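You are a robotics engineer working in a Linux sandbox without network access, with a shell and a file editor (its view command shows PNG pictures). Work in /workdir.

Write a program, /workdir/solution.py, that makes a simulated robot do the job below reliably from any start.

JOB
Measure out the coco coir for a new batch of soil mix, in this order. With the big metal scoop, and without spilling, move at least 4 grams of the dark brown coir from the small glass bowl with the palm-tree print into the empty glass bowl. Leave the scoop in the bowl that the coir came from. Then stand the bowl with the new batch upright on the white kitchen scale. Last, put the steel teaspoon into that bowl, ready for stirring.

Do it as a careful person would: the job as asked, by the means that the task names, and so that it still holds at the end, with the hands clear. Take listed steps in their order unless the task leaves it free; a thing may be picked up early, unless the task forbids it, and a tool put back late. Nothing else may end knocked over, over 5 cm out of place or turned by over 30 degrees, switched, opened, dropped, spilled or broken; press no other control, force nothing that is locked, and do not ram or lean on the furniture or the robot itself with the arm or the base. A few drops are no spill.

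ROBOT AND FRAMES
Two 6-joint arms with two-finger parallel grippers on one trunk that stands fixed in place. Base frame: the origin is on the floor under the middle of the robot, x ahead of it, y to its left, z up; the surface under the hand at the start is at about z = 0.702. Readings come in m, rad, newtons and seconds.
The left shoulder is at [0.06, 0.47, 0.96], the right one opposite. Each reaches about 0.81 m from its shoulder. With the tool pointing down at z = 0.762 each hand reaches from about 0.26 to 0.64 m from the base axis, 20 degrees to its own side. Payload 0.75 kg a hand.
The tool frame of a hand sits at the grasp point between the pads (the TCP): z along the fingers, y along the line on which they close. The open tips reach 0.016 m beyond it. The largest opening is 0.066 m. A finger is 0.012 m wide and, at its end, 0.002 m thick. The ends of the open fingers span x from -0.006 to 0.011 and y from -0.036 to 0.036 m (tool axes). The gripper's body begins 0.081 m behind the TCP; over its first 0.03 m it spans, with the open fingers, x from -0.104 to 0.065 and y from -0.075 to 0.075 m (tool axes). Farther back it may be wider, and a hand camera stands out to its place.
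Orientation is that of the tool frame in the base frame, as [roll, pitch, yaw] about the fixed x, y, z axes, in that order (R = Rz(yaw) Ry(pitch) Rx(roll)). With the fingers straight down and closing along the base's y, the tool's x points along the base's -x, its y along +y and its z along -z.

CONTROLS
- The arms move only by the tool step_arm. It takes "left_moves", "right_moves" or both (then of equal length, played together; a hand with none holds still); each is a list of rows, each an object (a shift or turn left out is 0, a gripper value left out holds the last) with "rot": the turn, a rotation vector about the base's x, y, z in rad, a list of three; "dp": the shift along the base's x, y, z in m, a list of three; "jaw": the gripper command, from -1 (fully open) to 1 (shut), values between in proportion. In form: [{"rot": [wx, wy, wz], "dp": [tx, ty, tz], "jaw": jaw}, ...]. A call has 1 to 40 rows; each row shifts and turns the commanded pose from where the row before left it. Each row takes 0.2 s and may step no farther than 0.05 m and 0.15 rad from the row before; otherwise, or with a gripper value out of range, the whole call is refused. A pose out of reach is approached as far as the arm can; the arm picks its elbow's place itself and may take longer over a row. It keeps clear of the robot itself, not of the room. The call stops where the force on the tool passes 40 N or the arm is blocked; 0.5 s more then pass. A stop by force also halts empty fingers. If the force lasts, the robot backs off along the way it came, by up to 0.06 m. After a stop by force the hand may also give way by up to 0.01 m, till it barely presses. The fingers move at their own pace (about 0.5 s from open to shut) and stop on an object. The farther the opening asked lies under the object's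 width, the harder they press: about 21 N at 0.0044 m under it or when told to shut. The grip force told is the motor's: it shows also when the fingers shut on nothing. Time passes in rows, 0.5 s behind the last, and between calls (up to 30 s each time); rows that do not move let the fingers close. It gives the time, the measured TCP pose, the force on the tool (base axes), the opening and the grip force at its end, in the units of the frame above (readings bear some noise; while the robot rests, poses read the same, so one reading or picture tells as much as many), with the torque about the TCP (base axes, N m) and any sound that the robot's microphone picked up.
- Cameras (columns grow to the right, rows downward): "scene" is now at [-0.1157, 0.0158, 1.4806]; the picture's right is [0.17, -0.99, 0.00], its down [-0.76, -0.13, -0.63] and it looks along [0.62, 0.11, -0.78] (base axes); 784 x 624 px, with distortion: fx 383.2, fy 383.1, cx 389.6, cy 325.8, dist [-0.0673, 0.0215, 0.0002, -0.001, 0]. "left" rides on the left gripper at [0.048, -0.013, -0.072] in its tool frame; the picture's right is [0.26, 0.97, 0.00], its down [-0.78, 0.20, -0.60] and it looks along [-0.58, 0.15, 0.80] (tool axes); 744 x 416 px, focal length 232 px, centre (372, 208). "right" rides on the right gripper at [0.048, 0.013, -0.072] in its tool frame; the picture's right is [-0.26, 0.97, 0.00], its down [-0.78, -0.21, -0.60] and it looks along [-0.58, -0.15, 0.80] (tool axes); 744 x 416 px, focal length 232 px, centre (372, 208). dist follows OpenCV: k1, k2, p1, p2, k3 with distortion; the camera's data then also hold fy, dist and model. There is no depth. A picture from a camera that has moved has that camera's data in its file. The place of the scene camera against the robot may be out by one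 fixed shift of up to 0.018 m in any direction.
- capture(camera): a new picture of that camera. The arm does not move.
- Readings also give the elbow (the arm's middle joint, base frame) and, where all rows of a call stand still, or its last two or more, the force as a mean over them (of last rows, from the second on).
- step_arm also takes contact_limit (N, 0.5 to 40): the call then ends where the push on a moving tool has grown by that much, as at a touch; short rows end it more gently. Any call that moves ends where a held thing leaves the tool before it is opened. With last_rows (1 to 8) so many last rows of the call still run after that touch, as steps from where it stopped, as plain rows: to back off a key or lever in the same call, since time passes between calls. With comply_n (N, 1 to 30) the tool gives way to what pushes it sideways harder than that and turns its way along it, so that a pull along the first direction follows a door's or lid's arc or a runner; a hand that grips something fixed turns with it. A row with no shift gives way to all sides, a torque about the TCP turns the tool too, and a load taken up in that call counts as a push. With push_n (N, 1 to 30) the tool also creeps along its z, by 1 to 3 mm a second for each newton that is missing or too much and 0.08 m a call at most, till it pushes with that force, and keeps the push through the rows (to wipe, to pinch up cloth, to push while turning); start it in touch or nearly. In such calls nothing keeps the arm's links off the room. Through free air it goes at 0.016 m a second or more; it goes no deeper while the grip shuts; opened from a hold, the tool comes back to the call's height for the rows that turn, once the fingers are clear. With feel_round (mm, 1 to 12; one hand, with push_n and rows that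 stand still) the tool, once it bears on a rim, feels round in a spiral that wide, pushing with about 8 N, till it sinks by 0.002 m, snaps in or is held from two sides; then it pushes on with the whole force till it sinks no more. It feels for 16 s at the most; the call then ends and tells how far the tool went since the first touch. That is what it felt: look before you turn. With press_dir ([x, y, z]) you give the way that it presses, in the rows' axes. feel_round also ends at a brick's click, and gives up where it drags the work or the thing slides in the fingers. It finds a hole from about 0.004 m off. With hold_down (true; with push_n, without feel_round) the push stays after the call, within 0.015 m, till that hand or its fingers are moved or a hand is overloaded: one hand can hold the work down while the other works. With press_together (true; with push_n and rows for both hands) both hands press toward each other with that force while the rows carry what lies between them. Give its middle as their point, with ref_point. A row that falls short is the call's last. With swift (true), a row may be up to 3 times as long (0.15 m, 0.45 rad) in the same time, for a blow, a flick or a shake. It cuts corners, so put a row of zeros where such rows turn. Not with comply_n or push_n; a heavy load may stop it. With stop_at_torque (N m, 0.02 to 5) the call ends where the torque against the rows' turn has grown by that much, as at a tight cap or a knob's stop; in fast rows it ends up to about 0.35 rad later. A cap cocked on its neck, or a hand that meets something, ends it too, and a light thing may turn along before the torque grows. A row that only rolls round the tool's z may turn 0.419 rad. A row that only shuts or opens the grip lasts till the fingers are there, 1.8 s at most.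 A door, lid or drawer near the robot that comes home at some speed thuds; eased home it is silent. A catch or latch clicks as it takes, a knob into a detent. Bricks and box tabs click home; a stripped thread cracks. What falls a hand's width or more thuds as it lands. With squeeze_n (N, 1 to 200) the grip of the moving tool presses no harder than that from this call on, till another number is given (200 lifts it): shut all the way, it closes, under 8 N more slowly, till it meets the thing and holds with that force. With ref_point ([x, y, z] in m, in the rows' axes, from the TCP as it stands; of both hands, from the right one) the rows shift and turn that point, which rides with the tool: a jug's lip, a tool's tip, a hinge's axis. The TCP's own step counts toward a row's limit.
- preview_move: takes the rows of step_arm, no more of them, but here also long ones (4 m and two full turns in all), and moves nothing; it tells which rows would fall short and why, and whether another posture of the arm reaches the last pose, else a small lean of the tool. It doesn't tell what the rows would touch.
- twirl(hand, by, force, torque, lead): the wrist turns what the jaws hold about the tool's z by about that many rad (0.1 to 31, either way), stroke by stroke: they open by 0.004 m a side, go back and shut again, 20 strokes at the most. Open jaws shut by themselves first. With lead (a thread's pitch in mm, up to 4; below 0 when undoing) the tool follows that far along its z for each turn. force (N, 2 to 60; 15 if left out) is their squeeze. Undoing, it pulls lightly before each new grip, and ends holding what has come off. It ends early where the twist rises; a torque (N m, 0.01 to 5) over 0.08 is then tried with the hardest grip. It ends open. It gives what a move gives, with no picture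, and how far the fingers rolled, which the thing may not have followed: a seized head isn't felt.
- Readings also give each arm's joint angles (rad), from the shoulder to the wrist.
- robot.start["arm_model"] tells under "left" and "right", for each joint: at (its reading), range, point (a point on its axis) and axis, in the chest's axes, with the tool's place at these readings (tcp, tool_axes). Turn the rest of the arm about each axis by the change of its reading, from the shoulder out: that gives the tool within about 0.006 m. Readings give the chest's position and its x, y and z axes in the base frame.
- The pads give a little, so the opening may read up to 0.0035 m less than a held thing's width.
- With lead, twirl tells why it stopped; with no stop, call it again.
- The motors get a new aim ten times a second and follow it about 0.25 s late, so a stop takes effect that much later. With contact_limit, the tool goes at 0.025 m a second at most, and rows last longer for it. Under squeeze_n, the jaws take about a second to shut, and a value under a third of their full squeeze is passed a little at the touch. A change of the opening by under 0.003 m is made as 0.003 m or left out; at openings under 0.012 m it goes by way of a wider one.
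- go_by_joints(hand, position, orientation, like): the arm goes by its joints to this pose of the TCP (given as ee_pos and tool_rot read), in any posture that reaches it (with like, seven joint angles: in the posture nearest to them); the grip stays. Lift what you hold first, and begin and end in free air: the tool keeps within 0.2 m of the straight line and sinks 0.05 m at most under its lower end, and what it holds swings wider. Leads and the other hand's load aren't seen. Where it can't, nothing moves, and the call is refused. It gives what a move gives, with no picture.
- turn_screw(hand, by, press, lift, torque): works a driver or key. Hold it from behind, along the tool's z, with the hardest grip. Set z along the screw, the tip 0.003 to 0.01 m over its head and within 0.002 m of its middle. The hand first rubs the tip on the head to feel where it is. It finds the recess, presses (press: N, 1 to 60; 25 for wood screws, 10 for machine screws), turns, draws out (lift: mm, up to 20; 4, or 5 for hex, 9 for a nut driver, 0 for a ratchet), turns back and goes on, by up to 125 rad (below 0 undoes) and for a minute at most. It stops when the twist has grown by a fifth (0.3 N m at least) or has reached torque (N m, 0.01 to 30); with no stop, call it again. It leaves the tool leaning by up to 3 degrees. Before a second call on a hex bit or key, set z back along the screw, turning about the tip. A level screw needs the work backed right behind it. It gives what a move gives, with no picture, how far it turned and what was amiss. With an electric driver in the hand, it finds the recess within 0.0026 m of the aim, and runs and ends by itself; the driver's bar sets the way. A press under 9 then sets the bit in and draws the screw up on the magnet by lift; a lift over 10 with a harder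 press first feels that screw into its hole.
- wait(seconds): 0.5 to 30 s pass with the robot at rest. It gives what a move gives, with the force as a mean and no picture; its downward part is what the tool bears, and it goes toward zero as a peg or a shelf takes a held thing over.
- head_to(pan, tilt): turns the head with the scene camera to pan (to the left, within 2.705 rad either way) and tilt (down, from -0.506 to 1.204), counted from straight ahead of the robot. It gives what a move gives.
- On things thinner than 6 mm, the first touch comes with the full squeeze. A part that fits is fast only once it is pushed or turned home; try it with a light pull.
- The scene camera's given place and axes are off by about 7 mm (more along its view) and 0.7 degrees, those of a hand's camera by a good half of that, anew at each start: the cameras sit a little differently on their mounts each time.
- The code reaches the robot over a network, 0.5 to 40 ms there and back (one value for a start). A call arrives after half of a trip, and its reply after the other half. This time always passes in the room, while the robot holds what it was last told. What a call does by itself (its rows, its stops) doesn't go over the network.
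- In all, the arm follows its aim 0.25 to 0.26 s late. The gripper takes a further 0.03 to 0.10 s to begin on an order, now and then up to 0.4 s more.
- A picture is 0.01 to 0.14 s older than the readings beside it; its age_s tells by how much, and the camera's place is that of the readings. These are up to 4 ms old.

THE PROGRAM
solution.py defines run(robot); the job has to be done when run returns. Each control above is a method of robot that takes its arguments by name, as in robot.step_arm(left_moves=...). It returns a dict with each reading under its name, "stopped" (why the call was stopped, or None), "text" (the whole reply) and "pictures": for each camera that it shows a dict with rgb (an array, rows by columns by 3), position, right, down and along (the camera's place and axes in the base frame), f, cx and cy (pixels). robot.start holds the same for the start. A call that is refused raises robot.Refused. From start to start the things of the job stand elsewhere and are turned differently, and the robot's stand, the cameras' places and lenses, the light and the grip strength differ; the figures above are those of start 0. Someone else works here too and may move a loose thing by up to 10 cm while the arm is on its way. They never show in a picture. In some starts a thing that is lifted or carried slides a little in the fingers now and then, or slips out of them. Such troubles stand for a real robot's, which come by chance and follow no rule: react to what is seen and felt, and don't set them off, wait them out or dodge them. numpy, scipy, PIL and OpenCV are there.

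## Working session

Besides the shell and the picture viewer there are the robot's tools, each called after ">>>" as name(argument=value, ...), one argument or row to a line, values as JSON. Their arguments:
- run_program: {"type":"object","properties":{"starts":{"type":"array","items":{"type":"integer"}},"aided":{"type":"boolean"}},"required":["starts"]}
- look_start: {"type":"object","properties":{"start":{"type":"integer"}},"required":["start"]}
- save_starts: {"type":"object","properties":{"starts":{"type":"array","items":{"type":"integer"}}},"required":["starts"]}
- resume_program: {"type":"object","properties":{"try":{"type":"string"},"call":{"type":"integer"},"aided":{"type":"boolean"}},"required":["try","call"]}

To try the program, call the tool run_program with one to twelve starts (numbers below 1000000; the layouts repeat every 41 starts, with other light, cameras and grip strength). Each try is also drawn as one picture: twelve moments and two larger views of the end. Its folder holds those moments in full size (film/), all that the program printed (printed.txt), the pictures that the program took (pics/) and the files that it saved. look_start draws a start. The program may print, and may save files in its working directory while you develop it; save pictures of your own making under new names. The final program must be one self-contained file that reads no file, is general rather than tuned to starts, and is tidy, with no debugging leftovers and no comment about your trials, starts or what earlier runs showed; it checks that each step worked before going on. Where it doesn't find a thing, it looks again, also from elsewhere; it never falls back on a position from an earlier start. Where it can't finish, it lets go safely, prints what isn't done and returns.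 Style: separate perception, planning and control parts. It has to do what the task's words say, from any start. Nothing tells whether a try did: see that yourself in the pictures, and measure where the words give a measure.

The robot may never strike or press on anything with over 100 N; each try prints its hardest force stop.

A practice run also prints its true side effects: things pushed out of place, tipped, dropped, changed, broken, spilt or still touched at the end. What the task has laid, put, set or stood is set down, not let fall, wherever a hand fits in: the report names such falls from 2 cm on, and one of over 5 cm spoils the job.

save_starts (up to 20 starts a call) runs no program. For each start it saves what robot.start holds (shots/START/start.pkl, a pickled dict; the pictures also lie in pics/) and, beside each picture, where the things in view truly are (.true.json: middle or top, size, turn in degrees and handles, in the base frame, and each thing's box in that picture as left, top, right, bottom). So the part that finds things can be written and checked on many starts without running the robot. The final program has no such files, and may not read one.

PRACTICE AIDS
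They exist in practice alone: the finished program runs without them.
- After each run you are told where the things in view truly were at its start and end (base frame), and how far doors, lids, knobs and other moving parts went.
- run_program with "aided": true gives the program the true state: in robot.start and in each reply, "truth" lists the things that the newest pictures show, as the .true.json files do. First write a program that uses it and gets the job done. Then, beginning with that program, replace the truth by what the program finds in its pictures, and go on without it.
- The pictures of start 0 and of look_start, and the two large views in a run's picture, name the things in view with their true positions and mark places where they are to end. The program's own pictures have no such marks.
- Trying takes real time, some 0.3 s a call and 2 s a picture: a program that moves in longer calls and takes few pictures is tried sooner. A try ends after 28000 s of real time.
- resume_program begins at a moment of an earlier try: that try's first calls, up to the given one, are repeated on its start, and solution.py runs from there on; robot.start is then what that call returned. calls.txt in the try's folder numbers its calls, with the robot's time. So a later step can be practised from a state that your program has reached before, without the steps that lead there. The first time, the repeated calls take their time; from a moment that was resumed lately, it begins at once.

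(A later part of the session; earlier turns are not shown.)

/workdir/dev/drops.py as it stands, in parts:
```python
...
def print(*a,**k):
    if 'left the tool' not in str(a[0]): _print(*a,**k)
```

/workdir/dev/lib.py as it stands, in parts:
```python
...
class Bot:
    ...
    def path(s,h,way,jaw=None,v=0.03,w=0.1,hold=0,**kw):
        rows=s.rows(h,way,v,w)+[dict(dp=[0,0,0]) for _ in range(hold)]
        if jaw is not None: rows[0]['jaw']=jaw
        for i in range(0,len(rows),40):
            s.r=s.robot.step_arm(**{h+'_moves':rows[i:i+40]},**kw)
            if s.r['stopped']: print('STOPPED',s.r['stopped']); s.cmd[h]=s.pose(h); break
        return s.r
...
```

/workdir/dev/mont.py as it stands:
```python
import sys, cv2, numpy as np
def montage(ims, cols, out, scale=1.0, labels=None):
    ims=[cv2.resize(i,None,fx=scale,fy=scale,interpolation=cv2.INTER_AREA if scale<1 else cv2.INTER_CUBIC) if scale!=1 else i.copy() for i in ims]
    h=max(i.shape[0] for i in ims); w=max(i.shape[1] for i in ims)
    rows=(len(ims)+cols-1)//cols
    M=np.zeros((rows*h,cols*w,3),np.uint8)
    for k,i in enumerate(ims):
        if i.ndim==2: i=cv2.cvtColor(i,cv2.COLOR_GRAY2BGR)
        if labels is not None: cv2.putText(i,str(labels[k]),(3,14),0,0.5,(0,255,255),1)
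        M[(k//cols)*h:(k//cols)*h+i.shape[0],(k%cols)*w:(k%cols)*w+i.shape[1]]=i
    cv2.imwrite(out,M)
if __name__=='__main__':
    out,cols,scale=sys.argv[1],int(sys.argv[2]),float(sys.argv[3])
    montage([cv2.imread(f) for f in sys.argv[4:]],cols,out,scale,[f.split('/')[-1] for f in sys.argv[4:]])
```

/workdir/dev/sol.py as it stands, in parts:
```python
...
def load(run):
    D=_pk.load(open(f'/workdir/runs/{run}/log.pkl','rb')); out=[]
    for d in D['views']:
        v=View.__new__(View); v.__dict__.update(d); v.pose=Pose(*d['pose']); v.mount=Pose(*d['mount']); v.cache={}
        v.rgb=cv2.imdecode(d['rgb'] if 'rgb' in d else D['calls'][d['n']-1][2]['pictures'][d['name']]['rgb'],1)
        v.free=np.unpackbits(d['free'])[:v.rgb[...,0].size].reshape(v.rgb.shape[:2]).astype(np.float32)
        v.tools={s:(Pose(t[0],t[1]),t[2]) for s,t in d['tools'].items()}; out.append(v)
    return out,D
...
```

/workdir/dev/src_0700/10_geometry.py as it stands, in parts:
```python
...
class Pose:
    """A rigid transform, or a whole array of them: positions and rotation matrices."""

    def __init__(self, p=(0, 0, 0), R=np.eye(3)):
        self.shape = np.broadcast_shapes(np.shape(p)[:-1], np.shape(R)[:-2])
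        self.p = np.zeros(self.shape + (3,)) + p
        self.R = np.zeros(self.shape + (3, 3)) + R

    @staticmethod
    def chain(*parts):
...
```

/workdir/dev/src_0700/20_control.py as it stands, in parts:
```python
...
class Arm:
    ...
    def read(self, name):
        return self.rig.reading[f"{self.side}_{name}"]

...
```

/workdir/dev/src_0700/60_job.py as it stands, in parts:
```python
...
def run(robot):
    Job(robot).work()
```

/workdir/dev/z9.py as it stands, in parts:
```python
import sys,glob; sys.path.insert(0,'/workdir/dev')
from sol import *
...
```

>>> run_program(
  starts=[541,543,573,582,584,614,477,478,479,480,481,482],
)

```text
start 541: the program ran to its end; ended at 702 s after 351 calls; force stops 0; side effects: none; picture: runs/067_start541/film.png
truly, at the start (base frame, m): flour scoop middle [0.27, -0.291, 0.723], turned -81.0 degrees; small palm-print bowl middle [0.41, -0.17, 0.738], turned -90.0 degrees; medium palm-print bowl middle [0.32, 0.0, 0.742], turned -90.0 degrees; kitchen scale pan top [0.288, 0.19, 0.72], turned -90.0 degrees; teaspoon middle [0.493, 0.012, 0.709], turned -23.0 degrees; kitchen scale middle [0.27, 0.19, 0.711], turned -90.0 degrees; small flamingo bowl middle [0.56, 0.245, 0.738], turned -35.0 degrees; small nursery pot middle [0.445, -0.37, 0.744], turned -90.0 degrees; plain glass tumbler middle [0.465, 0.375, 0.745], turned -20.0 degrees; potted climbing plant middle [0.64, -0.32, 0.815], turned -90.0 degrees; paper cocktail parasol middle [0.771, 0.169, 0.83], turned -85.0 degrees
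truly, at the end (base frame, m): flour scoop middle [0.373, -0.204, 0.788], turned -135.0 degrees; small palm-print bowl middle [0.41, -0.17, 0.738], turned -90.0 degrees; medium palm-print bowl middle [0.288, 0.188, 0.76], turned -87.0 degrees; kitchen scale pan top [0.288, 0.19, 0.72], turned -90.0 degrees; teaspoon middle [0.282, 0.196, 0.759], turned -41.0 degrees; small nursery pot middle [0.445, -0.37, 0.744], turned -90.0 degrees; plain glass tumbler middle [0.465, 0.375, 0.745], turned -20.0 degrees; wooden spoon middle [0.2, -0.65, 0.71], turned -90.0 degrees; measuring jug middle [0.45, -0.8, 0.774], turned -70.0 degrees; palm-print tumbler middle [0.59, 0.385, 0.745], turned 0.0 degrees; potted climbing plant middle [0.64, -0.32, 0.815], turned -90.0 degrees
truly, parts that move: kitchen scale tare button slides from 0 (shut) to 2 (open) mm: -0 at the start, -0 to -0 on the way, -0 at the end

start 543: the program ran to its end; ended at 776 s after 373 calls; force stops 0; side effects: none; picture: runs/067_start543/film.png
truly, at the start (base frame, m): flour scoop middle [0.27, -0.4, 0.723], turned -86.0 degrees; small palm-print bowl middle [0.41, -0.22, 0.738], turned -90.0 degrees; medium palm-print bowl middle [0.32, -0.05, 0.742], turned -90.0 degrees; kitchen scale pan top [0.288, 0.14, 0.72], turned -90.0 degrees; teaspoon middle [0.497, -0.021, 0.709], turned -36.0 degrees; kitchen scale middle [0.27, 0.14, 0.711], turned -90.0 degrees; small nursery pot middle [0.445, -0.42, 0.744], turned -90.0 degrees; potted climbing plant middle [0.64, -0.37, 0.815], turned -90.0 degrees; small flamingo bowl middle [0.56, 0.195, 0.738], turned -35.0 degrees; plain glass tumbler middle [0.465, 0.325, 0.745], turned -20.0 degrees; paper cocktail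 parasol middle [0.771, 0.12, 0.83], turned -85.0 degrees; palm-print tumbler middle [0.59, 0.335, 0.745], turned 0.0 degrees
truly, at the end (base frame, m): flour scoop middle [0.375, -0.257, 0.788], turned -132.0 degrees; small palm-print bowl middle [0.41, -0.22, 0.738], turned -90.0 degrees; medium palm-print bowl middle [0.287, 0.138, 0.76], turned -95.0 degrees; kitchen scale pan top [0.288, 0.14, 0.72], turned -90.0 degrees; teaspoon middle [0.266, 0.171, 0.767], turned -61.0 degrees; small nursery pot middle [0.445, -0.42, 0.744], turned -90.0 degrees; plain glass tumbler middle [0.465, 0.325, 0.745], turned -20.0 degrees; potted climbing plant middle [0.64, -0.37, 0.815], turned -90.0 degrees; wooden spoon middle [0.2, -0.7, 0.71], turned -90.0 degrees
truly, parts that move: kitchen scale tare button slides from 0 (shut) to 2 (open) mm: -0 at the start, -0 to -0 on the way, -0 at the end
Setback: the left arm stopped: stopped in row 12 (left hand): the held thing left the tool; the commanded pose is now the measured one.

start 573: the program ran to its end; ended at 631 s after 327 calls; force stops 0; side effects: none; picture: runs/067_start573/film.png
truly, at the start (base frame, m): flour scoop middle [0.232, -0.257, 0.723], turned -122.0 degrees; small palm-print bowl middle [0.41, -0.17, 0.738], turned -90.0 degrees; medium palm-print bowl middle [0.32, 0.0, 0.742], turned -90.0 degrees; kitchen scale pan top [0.288, 0.19, 0.72], turned -90.0 degrees; teaspoon middle [0.54, 0.096, 0.709], turned 178.0 degrees; kitchen scale middle [0.27, 0.19, 0.711], turned -90.0 degrees; small nursery pot middle [0.445, -0.37, 0.744], turned -90.0 degrees; potted climbing plant middle [0.64, -0.32, 0.815], turned -90.0 degrees; small flamingo bowl middle [0.56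, 0.245, 0.738], turned -35.0 degrees; plain glass tumbler middle [0.465, 0.375, 0.745], turned -20.0 degrees
truly, at the end (base frame, m): flour scoop middle [0.393, -0.219, 0.79], turned -106.0 degrees; small palm-print bowl middle [0.41, -0.17, 0.738], turned -90.0 degrees; medium palm-print bowl middle [0.286, 0.189, 0.76], turned -88.0 degrees; kitchen scale pan top [0.288, 0.19, 0.72], turned -90.0 degrees; teaspoon middle [0.27, 0.193, 0.761], turned 19.0 degrees; small nursery pot middle [0.445, -0.37, 0.744], turned -90.0 degrees; plain glass tumbler middle [0.465, 0.375, 0.745], turned -20.0 degrees; wooden spoon middle [0.2, -0.65, 0.71], turned -90.0 degrees; measuring jug middle [0.45, -0.8, 0.774], turned -70.0 degrees; palm-print tumbler middle [0.59, 0.385, 0.745], turned 0.0 degrees
truly, parts that move: kitchen scale tare button slides from 0 (shut) to 2 (open) mm: -0 at the start, -0 to -0 on the way, -0 at the end

start 582: the program ran to its end; ended at 718 s after 352 calls; force stops 0; side effects: none; picture: runs/067_start582/film.png
truly, at the start (base frame, m): flour scoop middle [0.27, -0.291, 0.723], turned -81.0 degrees; small palm-print bowl middle [0.41, -0.17, 0.738], turned -90.0 degrees; medium palm-print bowl middle [0.32, 0.0, 0.742], turned -90.0 degrees; kitchen scale pan top [0.288, 0.19, 0.72], turned -90.0 degrees; teaspoon middle [0.493, 0.012, 0.709], turned -23.0 degrees; kitchen scale tare button middle [0.184, 0.135, 0.721], slid to -0.0 (shut 0.0, open 0.002); kitchen scale middle [0.27, 0.19, 0.711], turned -90.0 degrees; small nursery pot middle [0.445, -0.37, 0.744], turned -90.0 degrees
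truly, at the end (base frame, m): flour scoop middle [0.382, -0.211, 0.789], turned -120.0 degrees; small palm-print bowl middle [0.41, -0.17, 0.738], turned -90.0 degrees; medium palm-print bowl middle [0.285, 0.19, 0.76], turned -95.0 degrees; kitchen scale pan top [0.288, 0.19, 0.72], turned -90.0 degrees; teaspoon middle [0.279, 0.201, 0.759], turned -48.0 degrees; small nursery pot middle [0.445, -0.37, 0.744], turned -90.0 degrees; plain glass tumbler middle [0.465, 0.375, 0.745], turned -20.0 degrees; wooden spoon middle [0.2, -0.65, 0.71], turned -90.0 degrees; measuring jug middle [0.45, -0.8, 0.774], turned -70.0 degrees; palm-print tumbler middle [0.59, 0.385, 0.745], turned 0.0 degrees; potted climbing plant middle [0.64, -0.32, 0.815], turned -90.0 degrees
truly, parts that move: kitchen scale tare button slides from 0 (shut) to 2 (open) mm: -0 at the start, -0 to -0 on the way, -0 at the end

start 584: the program ran to its end; ended at 687 s after 351 calls; force stops 0; side effects: none; picture: runs/067_start584/film.png
truly, at the start (base frame, m): flour scoop middle [0.27, -0.4, 0.723], turned -86.0 degrees; small palm-print bowl middle [0.41, -0.22, 0.738], turned -90.0 degrees; medium palm-print bowl middle [0.32, -0.05, 0.742], turned -90.0 degrees; kitchen scale pan top [0.288, 0.14, 0.72], turned -90.0 degrees; teaspoon middle [0.497, -0.021, 0.709], turned -36.0 degrees; small nursery pot middle [0.445, -0.42, 0.744], turned -90.0 degrees; kitchen scale middle [0.27, 0.14, 0.711], turned -90.0 degrees; potted climbing plant middle [0.64, -0.37, 0.815], turned -90.0 degrees; small flamingo bowl middle [0.56, 0.195, 0.738], turned -35.0 degrees
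truly, at the end (base frame, m): flour scoop middle [0.375, -0.258, 0.789], turned -134.0 degrees; small palm-print bowl middle [0.41, -0.22, 0.738], turned -90.0 degrees; medium palm-print bowl middle [0.285, 0.144, 0.76], turned -93.0 degrees; kitchen scale pan top [0.288, 0.14, 0.72], turned -90.0 degrees; teaspoon middle [0.277, 0.155, 0.759], turned -66.0 degrees; small nursery pot middle [0.445, -0.42, 0.744], turned -90.0 degrees; plain glass tumbler middle [0.465, 0.325, 0.745], turned -20.0 degrees; potted climbing plant middle [0.64, -0.37, 0.815], turned -90.0 degrees; wooden spoon middle [0.2, -0.7, 0.71], turned -90.0 degrees
truly, parts that move: kitchen scale tare button slides from 0 (shut) to 2 (open) mm: -0 at the start, -0 to -0 on the way, -0 at the end

start 614: the program ran to its end; ended at 636 s after 325 calls; force stops 0; side effects: none; picture: runs/067_start614/film.png
truly, at the start (base frame, m): flour scoop middle [0.232, -0.257, 0.723], turned -122.0 degrees; small palm-print bowl middle [0.41, -0.17, 0.738], turned -90.0 degrees; medium palm-print bowl middle [0.32, 0.0, 0.742], turned -90.0 degrees; kitchen scale pan top [0.288, 0.19, 0.72], turned -90.0 degrees; teaspoon middle [0.54, 0.096, 0.709], turned 178.0 degrees; kitchen scale middle [0.27, 0.19, 0.711], turned -90.0 degrees; small flamingo bowl middle [0.56, 0.245, 0.738], turned -35.0 degrees; plain glass tumbler middle [0.465, 0.375, 0.745], turned -20.0 degrees; small nursery pot middle [0.445, -0.37, 0.744], turned -90.0 degrees; paper cocktail parasol middle [0.771, 0.169, 0.83], turned -85.0 degrees; potted climbing plant middle [0.64, -0.32, 0.815], turned -90.0 degrees; palm-print tumbler middle [0.59, 0.385, 0.745], turned 0.0 degrees
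truly, at the end (base frame, m): flour scoop middle [0.388, -0.214, 0.789], turned -118.0 degrees; small palm-print bowl middle [0.411, -0.169, 0.738], turned -90.0 degrees; medium palm-print bowl middle [0.287, 0.191, 0.76], turned -96.0 degrees; kitchen scale pan top [0.288, 0.19, 0.72], turned -90.0 degrees; teaspoon middle [0.276, 0.195, 0.759], turned -3.0 degrees; small nursery pot middle [0.445, -0.37, 0.744], turned -90.0 degrees; plain glass tumbler middle [0.465, 0.375, 0.745], turned -20.0 degrees; wooden spoon middle [0.2, -0.65, 0.71], turned -90.0 degrees; measuring jug middle [0.45, -0.8, 0.774], turned -70.0 degrees; palm-print tumbler middle [0.59, 0.385, 0.745], turned 0.0 degrees
truly, parts that move: kitchen scale tare button slides from 0 (shut) to 2 (open) mm: -0 at the start, -0 to -0 on the way, -0 at the end

start 477: the program ran to its end; ended at 995 s after 482 calls; force stops 0; side effects: none; picture: runs/067_start477/film.png
truly, at the start (base frame, m): flour scoop middle [0.239, -0.275, 0.723], turned -94.0 degrees; small palm-print bowl middle [0.469, -0.243, 0.738], turned -99.0 degrees; medium palm-print bowl middle [0.42, -0.05, 0.742], turned -90.0 degrees; kitchen scale pan top [0.388, 0.14, 0.72], turned -90.0 degrees; teaspoon middle [0.568, -0.024, 0.709], turned -118.0 degrees; kitchen scale tare button middle [0.284, 0.085, 0.721], slid to -0.0 (shut 0.0, open 0.002); kitchen scale middle [0.37, 0.14, 0.711], turned -90.0 degrees; small nursery pot middle [0.545, -0.42, 0.744], turned -90.0 degrees; potted climbing plant middle [0.74, -0.37, 0.815], turned -90.0 degrees; small flamingo bowl middle [0.66, 0.195, 0.738], turned -35.0 degrees; plain glass tumbler middle [0.565, 0.325, 0.745], turned -20.0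 degrees
truly, at the end (base frame, m): flour scoop middle [0.42, -0.232, 0.789], turned 167.0 degrees; small palm-print bowl middle [0.469, -0.243, 0.738], turned -99.0 degrees; medium palm-print bowl middle [0.386, 0.141, 0.76], turned -91.0 degrees; kitchen scale pan top [0.388, 0.14, 0.72], turned -90.0 degrees; teaspoon middle [0.384, 0.151, 0.76], turned -91.0 degrees; small nursery pot middle [0.545, -0.42, 0.744], turned -90.0 degrees; wooden spoon middle [0.3, -0.7, 0.71], turned -90.0 degrees
truly, parts that move: kitchen scale tare button slides from 0 (shut) to 2 (open) mm: -0 at the start, -0 to -0 on the way, -0 at the end
Setback: the teaspoon isn't where it was.

start 478: the program ran to its end; ended at 604 s after 306 calls; force stops 0; side effects: none; picture: runs/067_start478/film.png
truly, at the start (base frame, m): flour scoop middle [0.318, -0.253, 0.723], turned -114.0 degrees; small palm-print bowl middle [0.51, -0.12, 0.738], turned -90.0 degrees; medium palm-print bowl middle [0.42, 0.05, 0.742], turned -90.0 degrees; kitchen scale pan top [0.388, 0.24, 0.72], turned -90.0 degrees; teaspoon middle [0.582, 0.085, 0.709], turned 144.0 degrees; small nursery pot middle [0.545, -0.32, 0.744], turned -90.0 degrees; kitchen scale tare button middle [0.284, 0.185, 0.721], slid to -0.0 (shut 0.0, open 0.002); kitchen scale middle [0.37, 0.24, 0.711], turned -90.0 degrees; potted climbing plant middle [0.74, -0.27, 0.815], turned -90.0 degrees
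truly, at the end (base frame, m): flour scoop middle [0.463, -0.102, 0.788], turned 163.0 degrees; small palm-print bowl middle [0.51, -0.12, 0.738], turned -90.0 degrees; medium palm-print bowl middle [0.391, 0.241, 0.76], turned -93.0 degrees; kitchen scale pan top [0.388, 0.24, 0.72], turned -90.0 degrees; teaspoon middle [0.379, 0.233, 0.759], turned 16.0 degrees; wooden spoon middle [0.3, -0.6, 0.71], turned -90.0 degrees; plain glass tumbler middle [0.565, 0.425, 0.745], turned -20.0 degrees; measuring jug middle [0.55, -0.75, 0.774], turned -70.0 degrees; small nursery pot middle [0.545, -0.32, 0.744], turned -90.0 degrees; kitchen scale middle [0.37, 0.24, 0.711], turned -90.0 degrees
truly, parts that move: kitchen scale tare button slides from 0 (shut) to 2 (open) mm: -0 at the start, -0 to -0 on the way, -0 at the end

start 479: the program ran to its end; ended at 848 s after 417 calls; force stops 0; side effects: none; picture: runs/067_start479/film.png
truly, at the start (base frame, m): flour scoop middle [0.25, -0.258, 0.723], turned 162.0 degrees; small palm-print bowl middle [0.46, -0.17, 0.738], turned -90.0 degrees; medium palm-print bowl middle [0.37, 0.0, 0.742], turned -90.0 degrees; kitchen scale pan top [0.338, 0.19, 0.72], turned -90.0 degrees; teaspoon middle [0.582, 0.063, 0.709], turned -159.0 degrees; kitchen scale tare button middle [0.234, 0.135, 0.721], slid to -0.0 (shut 0.0, open 0.002); kitchen scale middle [0.32, 0.19, 0.711], turned -90.0 degrees; small flamingo bowl middle [0.61, 0.245, 0.738], turned -35.0 degrees; plain glass tumbler middle [0.515, 0.375, 0.745], turned -20.0 degrees
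truly, at the end (base frame, m): flour scoop middle [0.433, -0.214, 0.789], turned -119.0 degrees; small palm-print bowl middle [0.46, -0.17, 0.738], turned -90.0 degrees; medium palm-print bowl middle [0.338, 0.189, 0.76], turned -95.0 degrees; kitchen scale pan top [0.338, 0.19, 0.72], turned -90.0 degrees; teaspoon middle [0.323, 0.188, 0.759], turned -7.0 degrees; small nursery pot middle [0.495, -0.37, 0.744], turned -90.0 degrees; wooden spoon middle [0.25, -0.65, 0.71], turned -90.0 degrees; plain glass tumbler middle [0.515, 0.375, 0.745], turned -20.0 degrees
truly, parts that move: kitchen scale tare button slides from 0 (shut) to 2 (open) mm: -0 at the start, -0 to -0 on the way, -0 at the end
Setback: the teaspoon isn't in the fingers.

start 480: the program ran to its end; ended at 829 s after 411 calls; force stops 0; side effects: none; picture: runs/067_start480/film.png
truly, at the start (base frame, m): flour scoop middle [0.264, -0.185, 0.723], turned 99.0 degrees; small palm-print bowl middle [0.51, -0.17, 0.738], turned -90.0 degrees; medium palm-print bowl middle [0.42, 0.0, 0.742], turned -90.0 degrees; kitchen scale pan top [0.388, 0.19, 0.72], turned -90.0 degrees; teaspoon middle [0.58, -0.019, 0.709], turned -124.0 degrees; kitchen scale tare button middle [0.284, 0.135, 0.721], slid to -0.0 (shut 0.0, open 0.002); kitchen scale middle [0.37, 0.19, 0.711], turned -90.0 degrees; small nursery pot middle [0.545, -0.37, 0.744], turned -90.0 degrees
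truly, at the end (base frame, m): flour scoop middle [0.458, -0.172, 0.789], turned -177.0 degrees; small palm-print bowl middle [0.51, -0.17, 0.738], turned -90.0 degrees; medium palm-print bowl middle [0.388, 0.187, 0.76], turned -92.0 degrees; kitchen scale pan top [0.388, 0.19, 0.72], turned -90.0 degrees; teaspoon middle [0.382, 0.2, 0.76], turned -42.0 degrees; wooden spoon middle [0.3, -0.65, 0.71], turned -90.0 degrees; small nursery pot middle [0.545, -0.37, 0.744], turned -90.0 degrees; plain glass tumbler middle [0.565, 0.375, 0.745], turned -20.0 degrees
truly, parts that move: kitchen scale tare button slides from 0 (shut) to 2 (open) mm: -0 at the start, -0 to -0 on the way, -0 at the end; left table drawer slides from 0 (shut) to 300 (open) mm: 0 at the start, 0 to 0 on the way, 0 at the end
Setback: the scoop isn't where it was.
Setback: the teaspoon isn't in the fingers.

start 481: the program ran to its end; ended at 781 s after 403 calls; force stops 0; side effects: none; picture: runs/067_start481/film.png
truly, at the start (base frame, m): flour scoop middle [0.271, -0.134, 0.723], turned 125.0 degrees; small palm-print bowl middle [0.486, -0.038, 0.738], turned -87.0 degrees; medium palm-print bowl middle [0.42, 0.15, 0.742], turned -90.0 degrees; kitchen scale pan top [0.388, 0.34, 0.72], turned -90.0 degrees; teaspoon middle [0.636, 0.205, 0.709], turned -28.0 degrees; kitchen scale tare button middle [0.284, 0.285, 0.721], slid to -0.0 (shut 0.0, open 0.002); small nursery pot middle [0.545, -0.22, 0.744], turned -90.0 degrees; kitchen scale middle [0.37, 0.34, 0.711], turned -90.0 degrees; potted climbing plant middle [0.74, -0.17, 0.815], turned -90.0 degrees
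truly, at the end (base frame, m): flour scoop middle [0.445, -0.011, 0.788], turned 152.0 degrees; small palm-print bowl middle [0.486, -0.038, 0.738], turned -87.0 degrees; medium palm-print bowl middle [0.389, 0.341, 0.76], turned -93.0 degrees; kitchen scale pan top [0.388, 0.34, 0.72], turned -90.0 degrees; teaspoon middle [0.374, 0.335, 0.76], turned 49.0 degrees; wooden spoon middle [0.3, -0.5, 0.71], turned -90.0 degrees; measuring jug middle [0.55, -0.65, 0.774], turned -70.0 degrees; kitchen scale middle [0.37, 0.34, 0.711], turned -90.0 degrees; plain glass tumbler middle [0.565, 0.525, 0.745], turned -20.0 degrees; kitchen scale tare button middle [0.284, 0.285, 0.721], slid to -0.0 (shut 0.0, open 0.002)
truly, parts that move: kitchen scale tare button slides from 0 (shut) to 2 (open) mm: -0 at the start, -0 to -0 on the way, -0 at the end; plant mister bottle trigger turns from 0 (shut) to 20 (open) degrees: -0 at the start, -0 to -0 on the way, -0 at the end
Setback: the teaspoon isn't where it was.
Setback: the teaspoon isn't in the fingers.

start 482: the program ran to its end; ended at 746 s after 369 calls; force stops 0; side effects: none; picture: runs/067_start482/film.png
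truly, at the start (base frame, m): flour scoop middle [0.299, -0.223, 0.723], turned -148.0 degrees; small palm-print bowl middle [0.51, -0.12, 0.738], turned -90.0 degrees; medium palm-print bowl middle [0.42, 0.05, 0.742], turned -90.0 degrees; kitchen scale pan top [0.388, 0.24, 0.72], turned -90.0 degrees; teaspoon middle [0.518, 0.231, 0.709], turned -97.0 degrees; kitchen scale tare button middle [0.284, 0.185, 0.721], slid to -0.0 (shut 0.0, open 0.002); kitchen scale middle [0.37, 0.24, 0.711], turned -90.0 degrees; small nursery pot middle [0.545, -0.32, 0.744], turned -90.0 degrees
truly, at the end (base frame, m): flour scoop middle [0.479, -0.077, 0.791], turned 126.0 degrees; small palm-print bowl middle [0.51, -0.12, 0.738], turned -90.0 degrees; medium palm-print bowl middle [0.393, 0.241, 0.76], turned -68.0 degrees; kitchen scale pan top [0.388, 0.24, 0.72], turned -90.0 degrees; teaspoon middle [0.389, 0.252, 0.76], turned -94.0 degrees; wooden spoon middle [0.3, -0.6, 0.71], turned -90.0 degrees; plain glass tumbler middle [0.565, 0.425, 0.745], turned -20.0 degrees; small nursery pot middle [0.545, -0.32, 0.744], turned -90.0 degrees; measuring jug middle [0.55, -0.75, 0.774], turned -70.0 degrees
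truly, parts that move: kitchen scale tare button slides from 0 (shut) to 2 (open) mm: -0 at the start, -0 to -0 on the way, -0 at the end; left table drawer slides from 0 (shut) to 300 (open) mm: 0 at the start, 0 to 0 on the way, 0 at the end
Setback: the teaspoon isn't in the fingers.
Setback: the teaspoon isn't in the fingers.
Setback: the left arm stopped: stopped in row 7 (left hand): the held thing left the tool; the commanded pose is now the measured one.
```

```bash
cd /workdir && export OMP_NUM_THREADS=1 OPENBLAS_NUM_THREADS=1 && N=20 python3 dev/disp3.py 067 541:0.288,0.19 543:0.288,0.14 573:0.288,0.19 582:0.288,0.19 584:0.288,0.14 614:0.288,0.19 477:0.388,0.14 478:0.388,0.24 479:0.338,0.19 480:0.388,0.19 481:0.388,0.34 482:0.388,0.24 && python3 - <<'EOF'
import sys,glob,cv2; sys.path.insert(0,'dev')
from mont import montage
ims=[];lab=[]
for s in (541,543,573,582,584,614,477,478,479,480,481,482):
    f=sorted(glob.glob(f'runs/067_start{s}/pics/*_scene.png'),key=lambda f:int(f.split('/')[-1].split('_')[0]))[-1]
    ims.append(cv2.imread(f)[280:470,200:520]); lab.append(s)
montage(ims,4,'view/b.png',1,lab)
EOF
```

```text
(no output)
```

View /workdir/view/a.png

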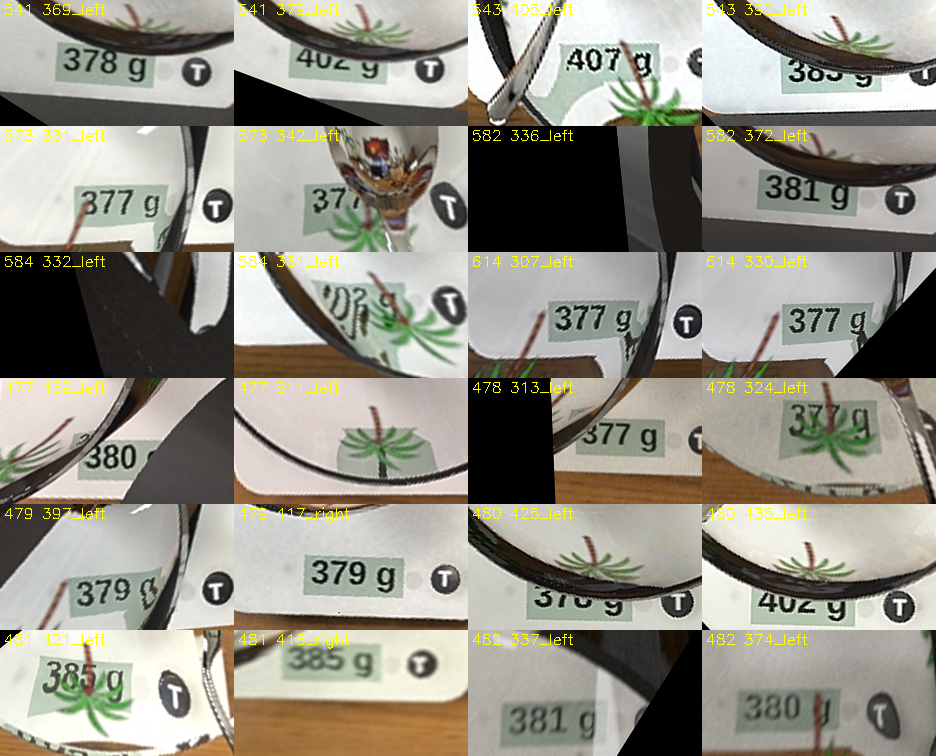

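View /workdir/view/b.png

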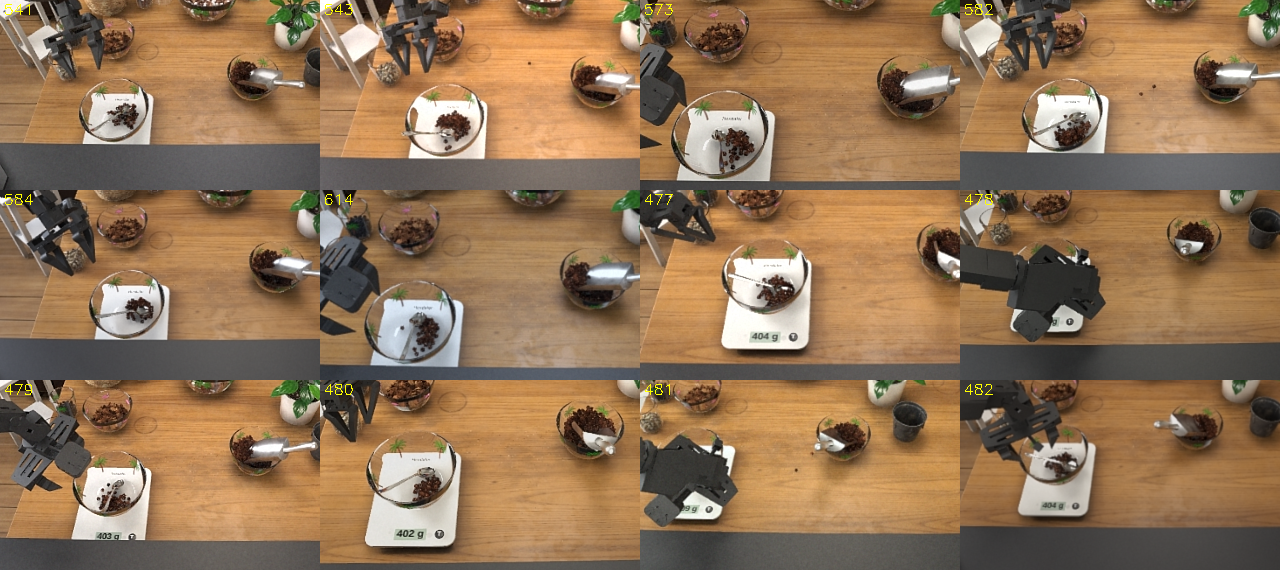

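```bash
cd /workdir && export OMP_NUM_THREADS=1 OPENBLAS_NUM_THREADS=1 && cat > dev/crumbs.py <<'EOF'
# crumbs.py run...  stray crumbs: small dark blobs on wood in the last scene pictures that the first ones lack
import sys,glob,json,cv2,numpy as np; sys.path.insert(0,'/workdir/dev')
from scipy import ndimage
from mont import montage
def blobs(im):
    g=np.log(cv2.GaussianBlur(im[...,2].astype(np.float32),(0,0),0.7)+5); bg=np.log(cv2.medianBlur(im[...,2],11).astype(np.float32)+5)
    med=cv2.medianBlur(im,11).astype(float); wood=(med[...,2]>1.35*med[...,0])&(med[...,2]>90)
    ring=np.zeros((13,13),np.uint8); cv2.circle(ring,(6,6),5,1,1)
    calm=(cv2.dilate(np.abs(g-bg),ring)<0.2)
    d=bg-g; pk=(d>0.3)&(d==cv2.dilate(d,np.ones((5,5))))&wood&calm
    return np.argwhere(pk),wood&calm
def table(c,uv):
    x,y=(uv[1]-c['cx'])/c['f'],(uv[0]-c['cy'])/c['fy']; r=x*x+y*y; k=1+c['dist'][0]*r; d=x/k*np.array(c['right'])+y/k*np.array(c['down'])+np.array(c['along'])
    p=np.array(c['position']); return (p+d*(0.705-p[2])/d[2])[:2]
if __name__=='__main__':
  for d in sys.argv[1:]:
    fs=sorted(glob.glob(d+'/pics/*_scene.png'),key=lambda f:int(f.split('/')[-1].split('_')[0]))[1:]
    B=[blobs(cv2.imread(f)) for f in fs]; c=json.load(open(fs[-1][:-3]+'json')); seen=[]
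    for k in range(len(fs)-1,len(fs)-6,-1):
        for p in B[k][0]:
            xy=table(c,p)
            if not(0.2<xy[0]<0.7 and -0.45<xy[1]<0.4) or any(np.abs(p-q).max()<3 for q in seen): continue
            seen.append(p)
    out=[]
    for p in seen:
        has=[len(b[0])>0 and np.abs(b[0]-p).max(1).min()<2 for b in B]; free=[b[1][tuple(p)] for b in B]
        first=has.index(True); before=[k for k in range(first) if free[k]]
        if sum(has)>=2 and before: out.append((table(c,p).round(2).tolist(),fs[before[-1]].split('/')[-1][:3],fs[first].split('/')[-1][:3]))
    print(d.split('/')[-1],len(out),*out)
EOF
python3 dev/crumbs.py runs/061_* runs/063_* runs/064_* runs/065_* runs/067_* | awk '$2>0{print} {n++} END{print n,"runs"}'
```

```text
061_start464 1 ([0.62, -0.35], '067', '290')
061_start465 1 ([0.66, 0.15], '514', '536')
061_start466 1 ([0.64, -0.03], '235', '332')
061_start467 1 ([0.52, -0.35], '289', '294')
061_start468 1 ([0.56, -0.22], '354', '359')
061_start470 1 ([0.59, -0.23], '494', '505')
061_start471 3 ([0.58, -0.07], '141', '171') ([0.56, -0.08], '129', '214') ([0.59, -0.21], '171', '258')
061_start472 3 ([0.64, -0.07], '186', '261') ([0.66, 0.06], '345', '350') ([0.64, 0.24], '338', '345')
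063_start507 1 ([0.6, -0.3], '067', '205')
063_start515 1 ([0.53, -0.02], '262', '273')
063_start522 2 ([0.59, -0.07], '369', '429') ([0.58, -0.27], '107', '382')
063_start524 1 ([0.58, -0.37], '169', '251')
063_start526 2 ([0.36, 0.39], '292', '312') ([0.57, -0.07], '333', '338')
063_start554 2 ([0.39, 0.4], '387', '407') ([0.52, 0.1], '305', '310')
064_start493 1 ([0.6, 0.37], '126', '144')
064_start494 2 ([0.63, -0.2], '132', '185') ([0.69, 0.31], '067', '083')
064_start498 1 ([0.52, -0.07], '081', '272')
064_start499 2 ([0.61, -0.1], '263', '276') ([0.62, -0.12], '235', '252')
064_start502 1 ([0.51, -0.28], '067', '075')
065_start525 1 ([0.48, -0.06], '270', '310')
065_start528 1 ([0.62, -0.15], '101', '346')
065_start529 1 ([0.58, -0.21], '117', '160')
065_start532 2 ([0.51, 0.4], '067', '076') ([0.51, -0.27], '383', '388')
067_start477 2 ([0.67, -0.42], '169', '187') ([0.57, -0.24], '383', '459')
067_start480 1 ([0.63, 0.03], '327', '392')
067_start481 1 ([0.47, 0.05], '123', '294')
067_start541 1 ([0.48, -0.27], '282', '304')
067_start543 2 ([0.51, -0.06], '116', '133') ([0.5, -0.29], '067', '075')
067_start582 2 ([0.43, -0.01], '135', '170') ([0.41, 0.02], '135', '170')
067_start584 2 ([0.49, -0.32], '316', '329') ([0.52, 0.34], '067', '075')
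60 runs
```

```bash
cd /workdir && export OMP_NUM_THREADS=1 OPENBLAS_NUM_THREADS=1 && python3 - <<'EOF'
import re
s=open('dev/crumbs.py').read()
s=s.replace("if __name__=='__main__':\n","if __name__=='__main__':\n  ims=[];lab=[]\n")
s=s.replace("        if sum(has)>=2 and before: out.append(","        if sum(has)>=2 and before:\n            k=max(k for k in range(len(fs)) if has[k]); ims.append(cv2.resize(cv2.imread(fs[k])[p[0]-16:p[0]+17,p[1]-16:p[1]+17],None,fx=3,fy=3,interpolation=cv2.INTER_CUBIC)); lab.append(d[-3:]+' '+str(len(out)))\n            out.append(")
s+="  montage(ims,11,'/workdir/view/a.png',1,lab)\n"
open('dev/crumbs.py','w').write(s)
EOF
python3 dev/crumbs.py runs/061_* runs/063_* runs/064_* runs/065_* runs/067_* >/dev/null
```

```text
(no output)
```

View /workdir/view/a.png

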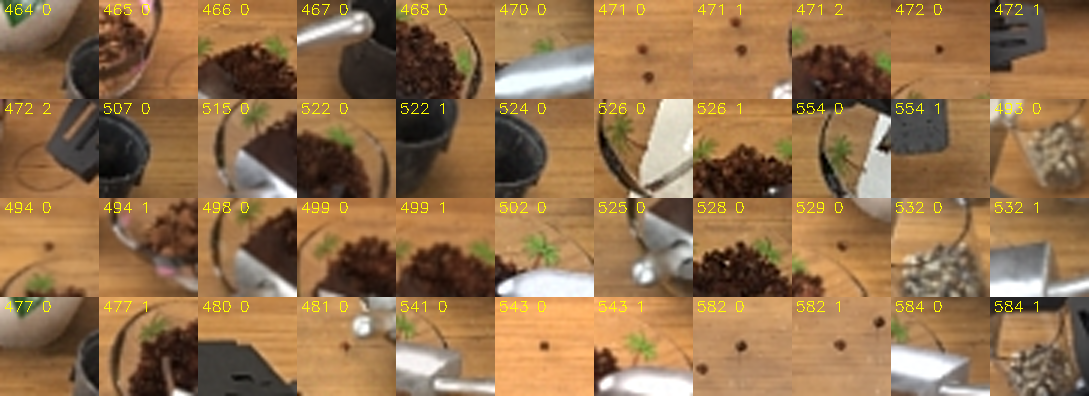

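```bash
cd /workdir && for s in 067_start543:112:140 067_start582:132:172; do IFS=: read r a b <<<$s; ls runs/$r/pics/*.png | sed 's/.*\///' | awk -F_ -v a=$a -v b=$b '$1>=a && $1<=b' | tr '\n' ' '; echo; done; python3 - <<'EOF'
import sys,glob,cv2; sys.path.insert(0,'/workdir/dev')
from mont import montage
ims=[];lab=[]
for r,a,b in (('067_start543',112,150),('067_start582',132,172)):
    fs=[f for f in sorted(glob.glob(f'/workdir/runs/{r}/pics/*.png')) if a<=int(f.split('/')[-1][:3])<=b and 'right' not in f][:8]
    for f in fs:
        im=cv2.imread(f)
        im=cv2.resize(im[300:440,330:530],(320,224),interpolation=cv2.INTER_CUBIC) if 'scene' in f else cv2.resize(im[20:340,140:600],(320,224),interpolation=cv2.INTER_AREA)
        ims.append(im); lab.append(r[-3:]+' '+f.split('/')[-1][:-4])
montage(ims,4,'/workdir/view/a.png',1,lab)
EOF
```

```text
115_right.png 116_scene.png 125_left.png 128_left.png 132_right.png 133_scene.png 138_left.png 
134_right.png 135_scene.png 140_left.png 143_left.png 146_right.png 147_scene.png 157_left.png 161_left.png 164_right.png 165_scene.png 169_left.png 170_scene.png 
```

View /workdir/view/a.png

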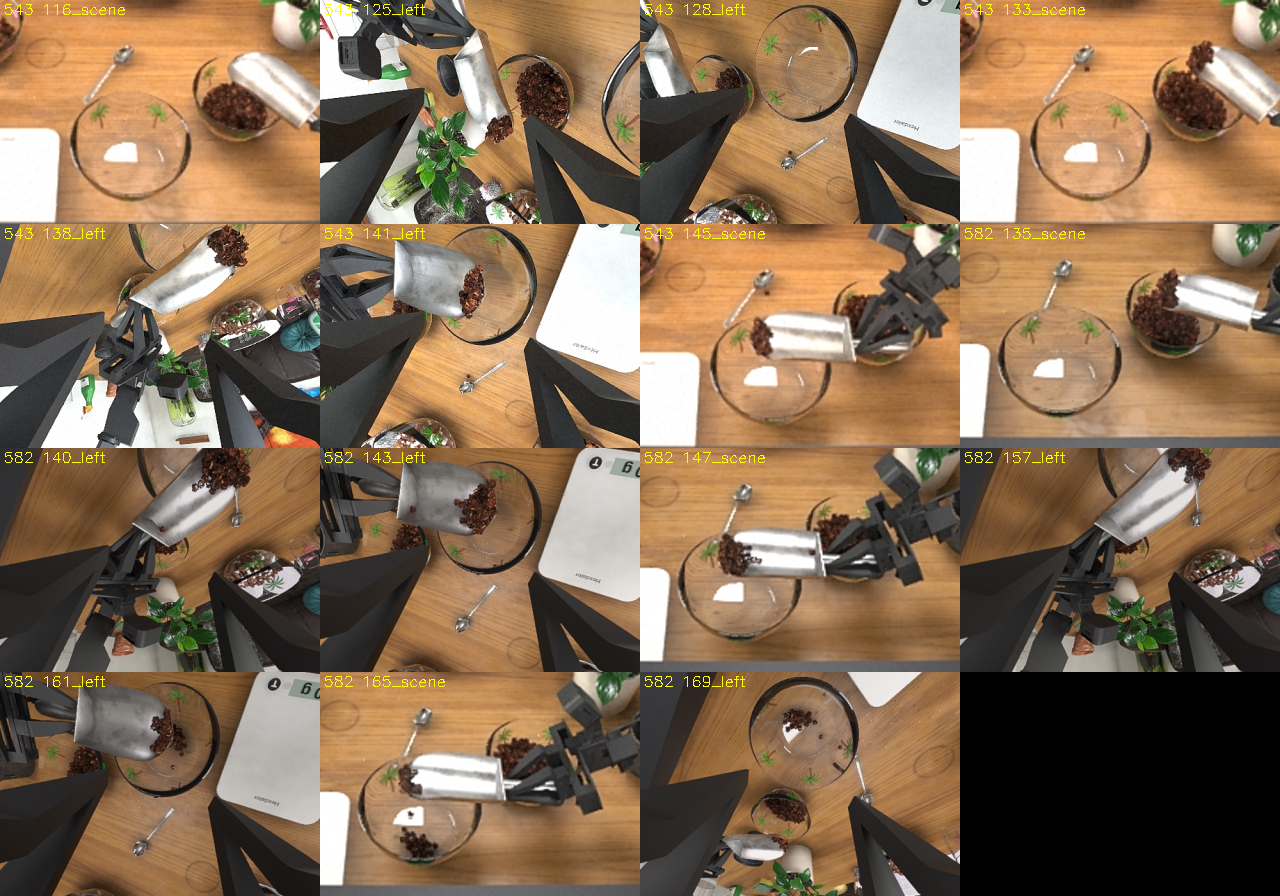

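```bash
cd /workdir && export OMP_NUM_THREADS=1 OPENBLAS_NUM_THREADS=1 && N=26 K=8 python3 dev/disp3.py 067 584:0.288,0.14; cat src/*.py | cmp - solution.py && cmp solution.py runs/067_start584/solution.py && echo "solution.py is the version that ran"; grep -nE "open\(|pickle|import os|truth|imwrite|TODO|debug" solution.py; grep -n "print(" solution.py; python3 -m pyflakes solution.py 2>&1 | head
```

```text
solution.py is the version that ran
2108:                print(f"Setback: {problem}.")
2122:                print(f"Stopped, since {problem}. Not done: {'; '.join(name for name, _ in steps[k:])}.")
python3.13: No module named pyflakes
```

View /workdir/view/a.png

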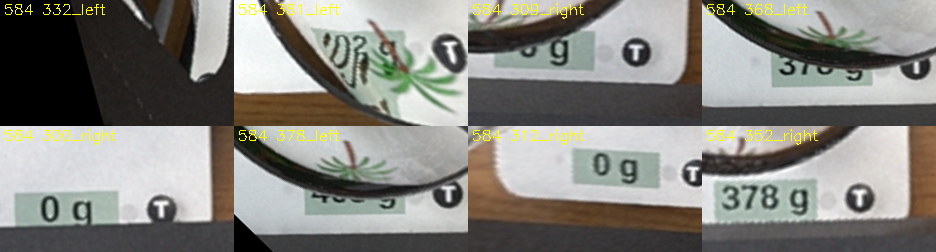

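```bash
cd /workdir && python3 - <<'EOF'
import sys,glob,cv2; sys.path.insert(0,'dev')
from mont import montage
fs=sorted(glob.glob('runs/067_start543/pics/*_scene.png'),key=lambda f:int(f.split('/')[-1].split('_')[0]))[-12:]
montage([cv2.imread(f)[270:460,220:500] for f in fs],4,'view/a.png',1,[f.split('/')[-1][:3] for f in fs])
EOF
```

```text
(no output)
```

View /workdir/view/a.png

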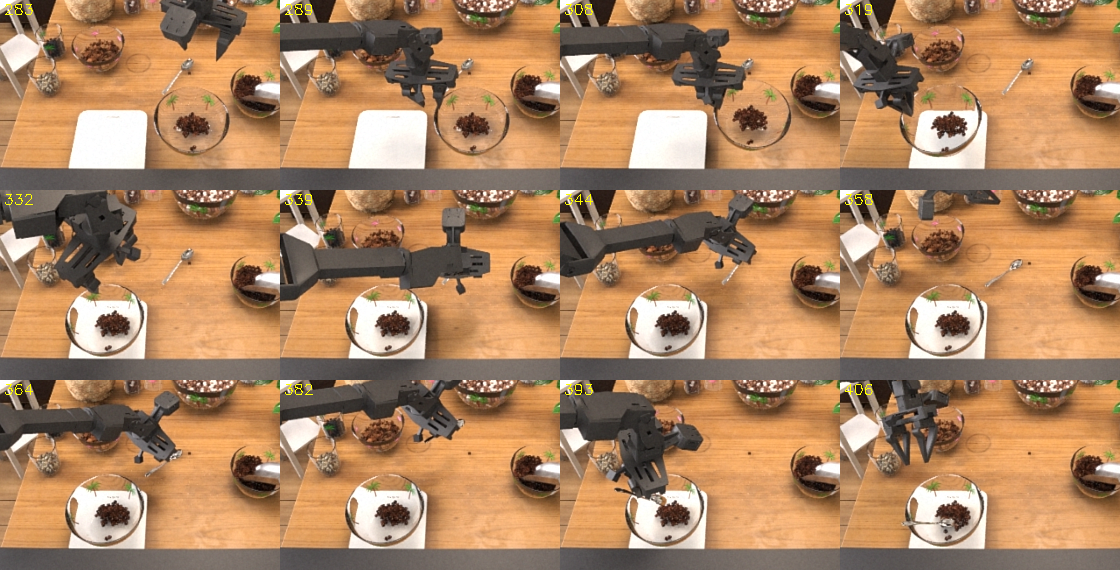

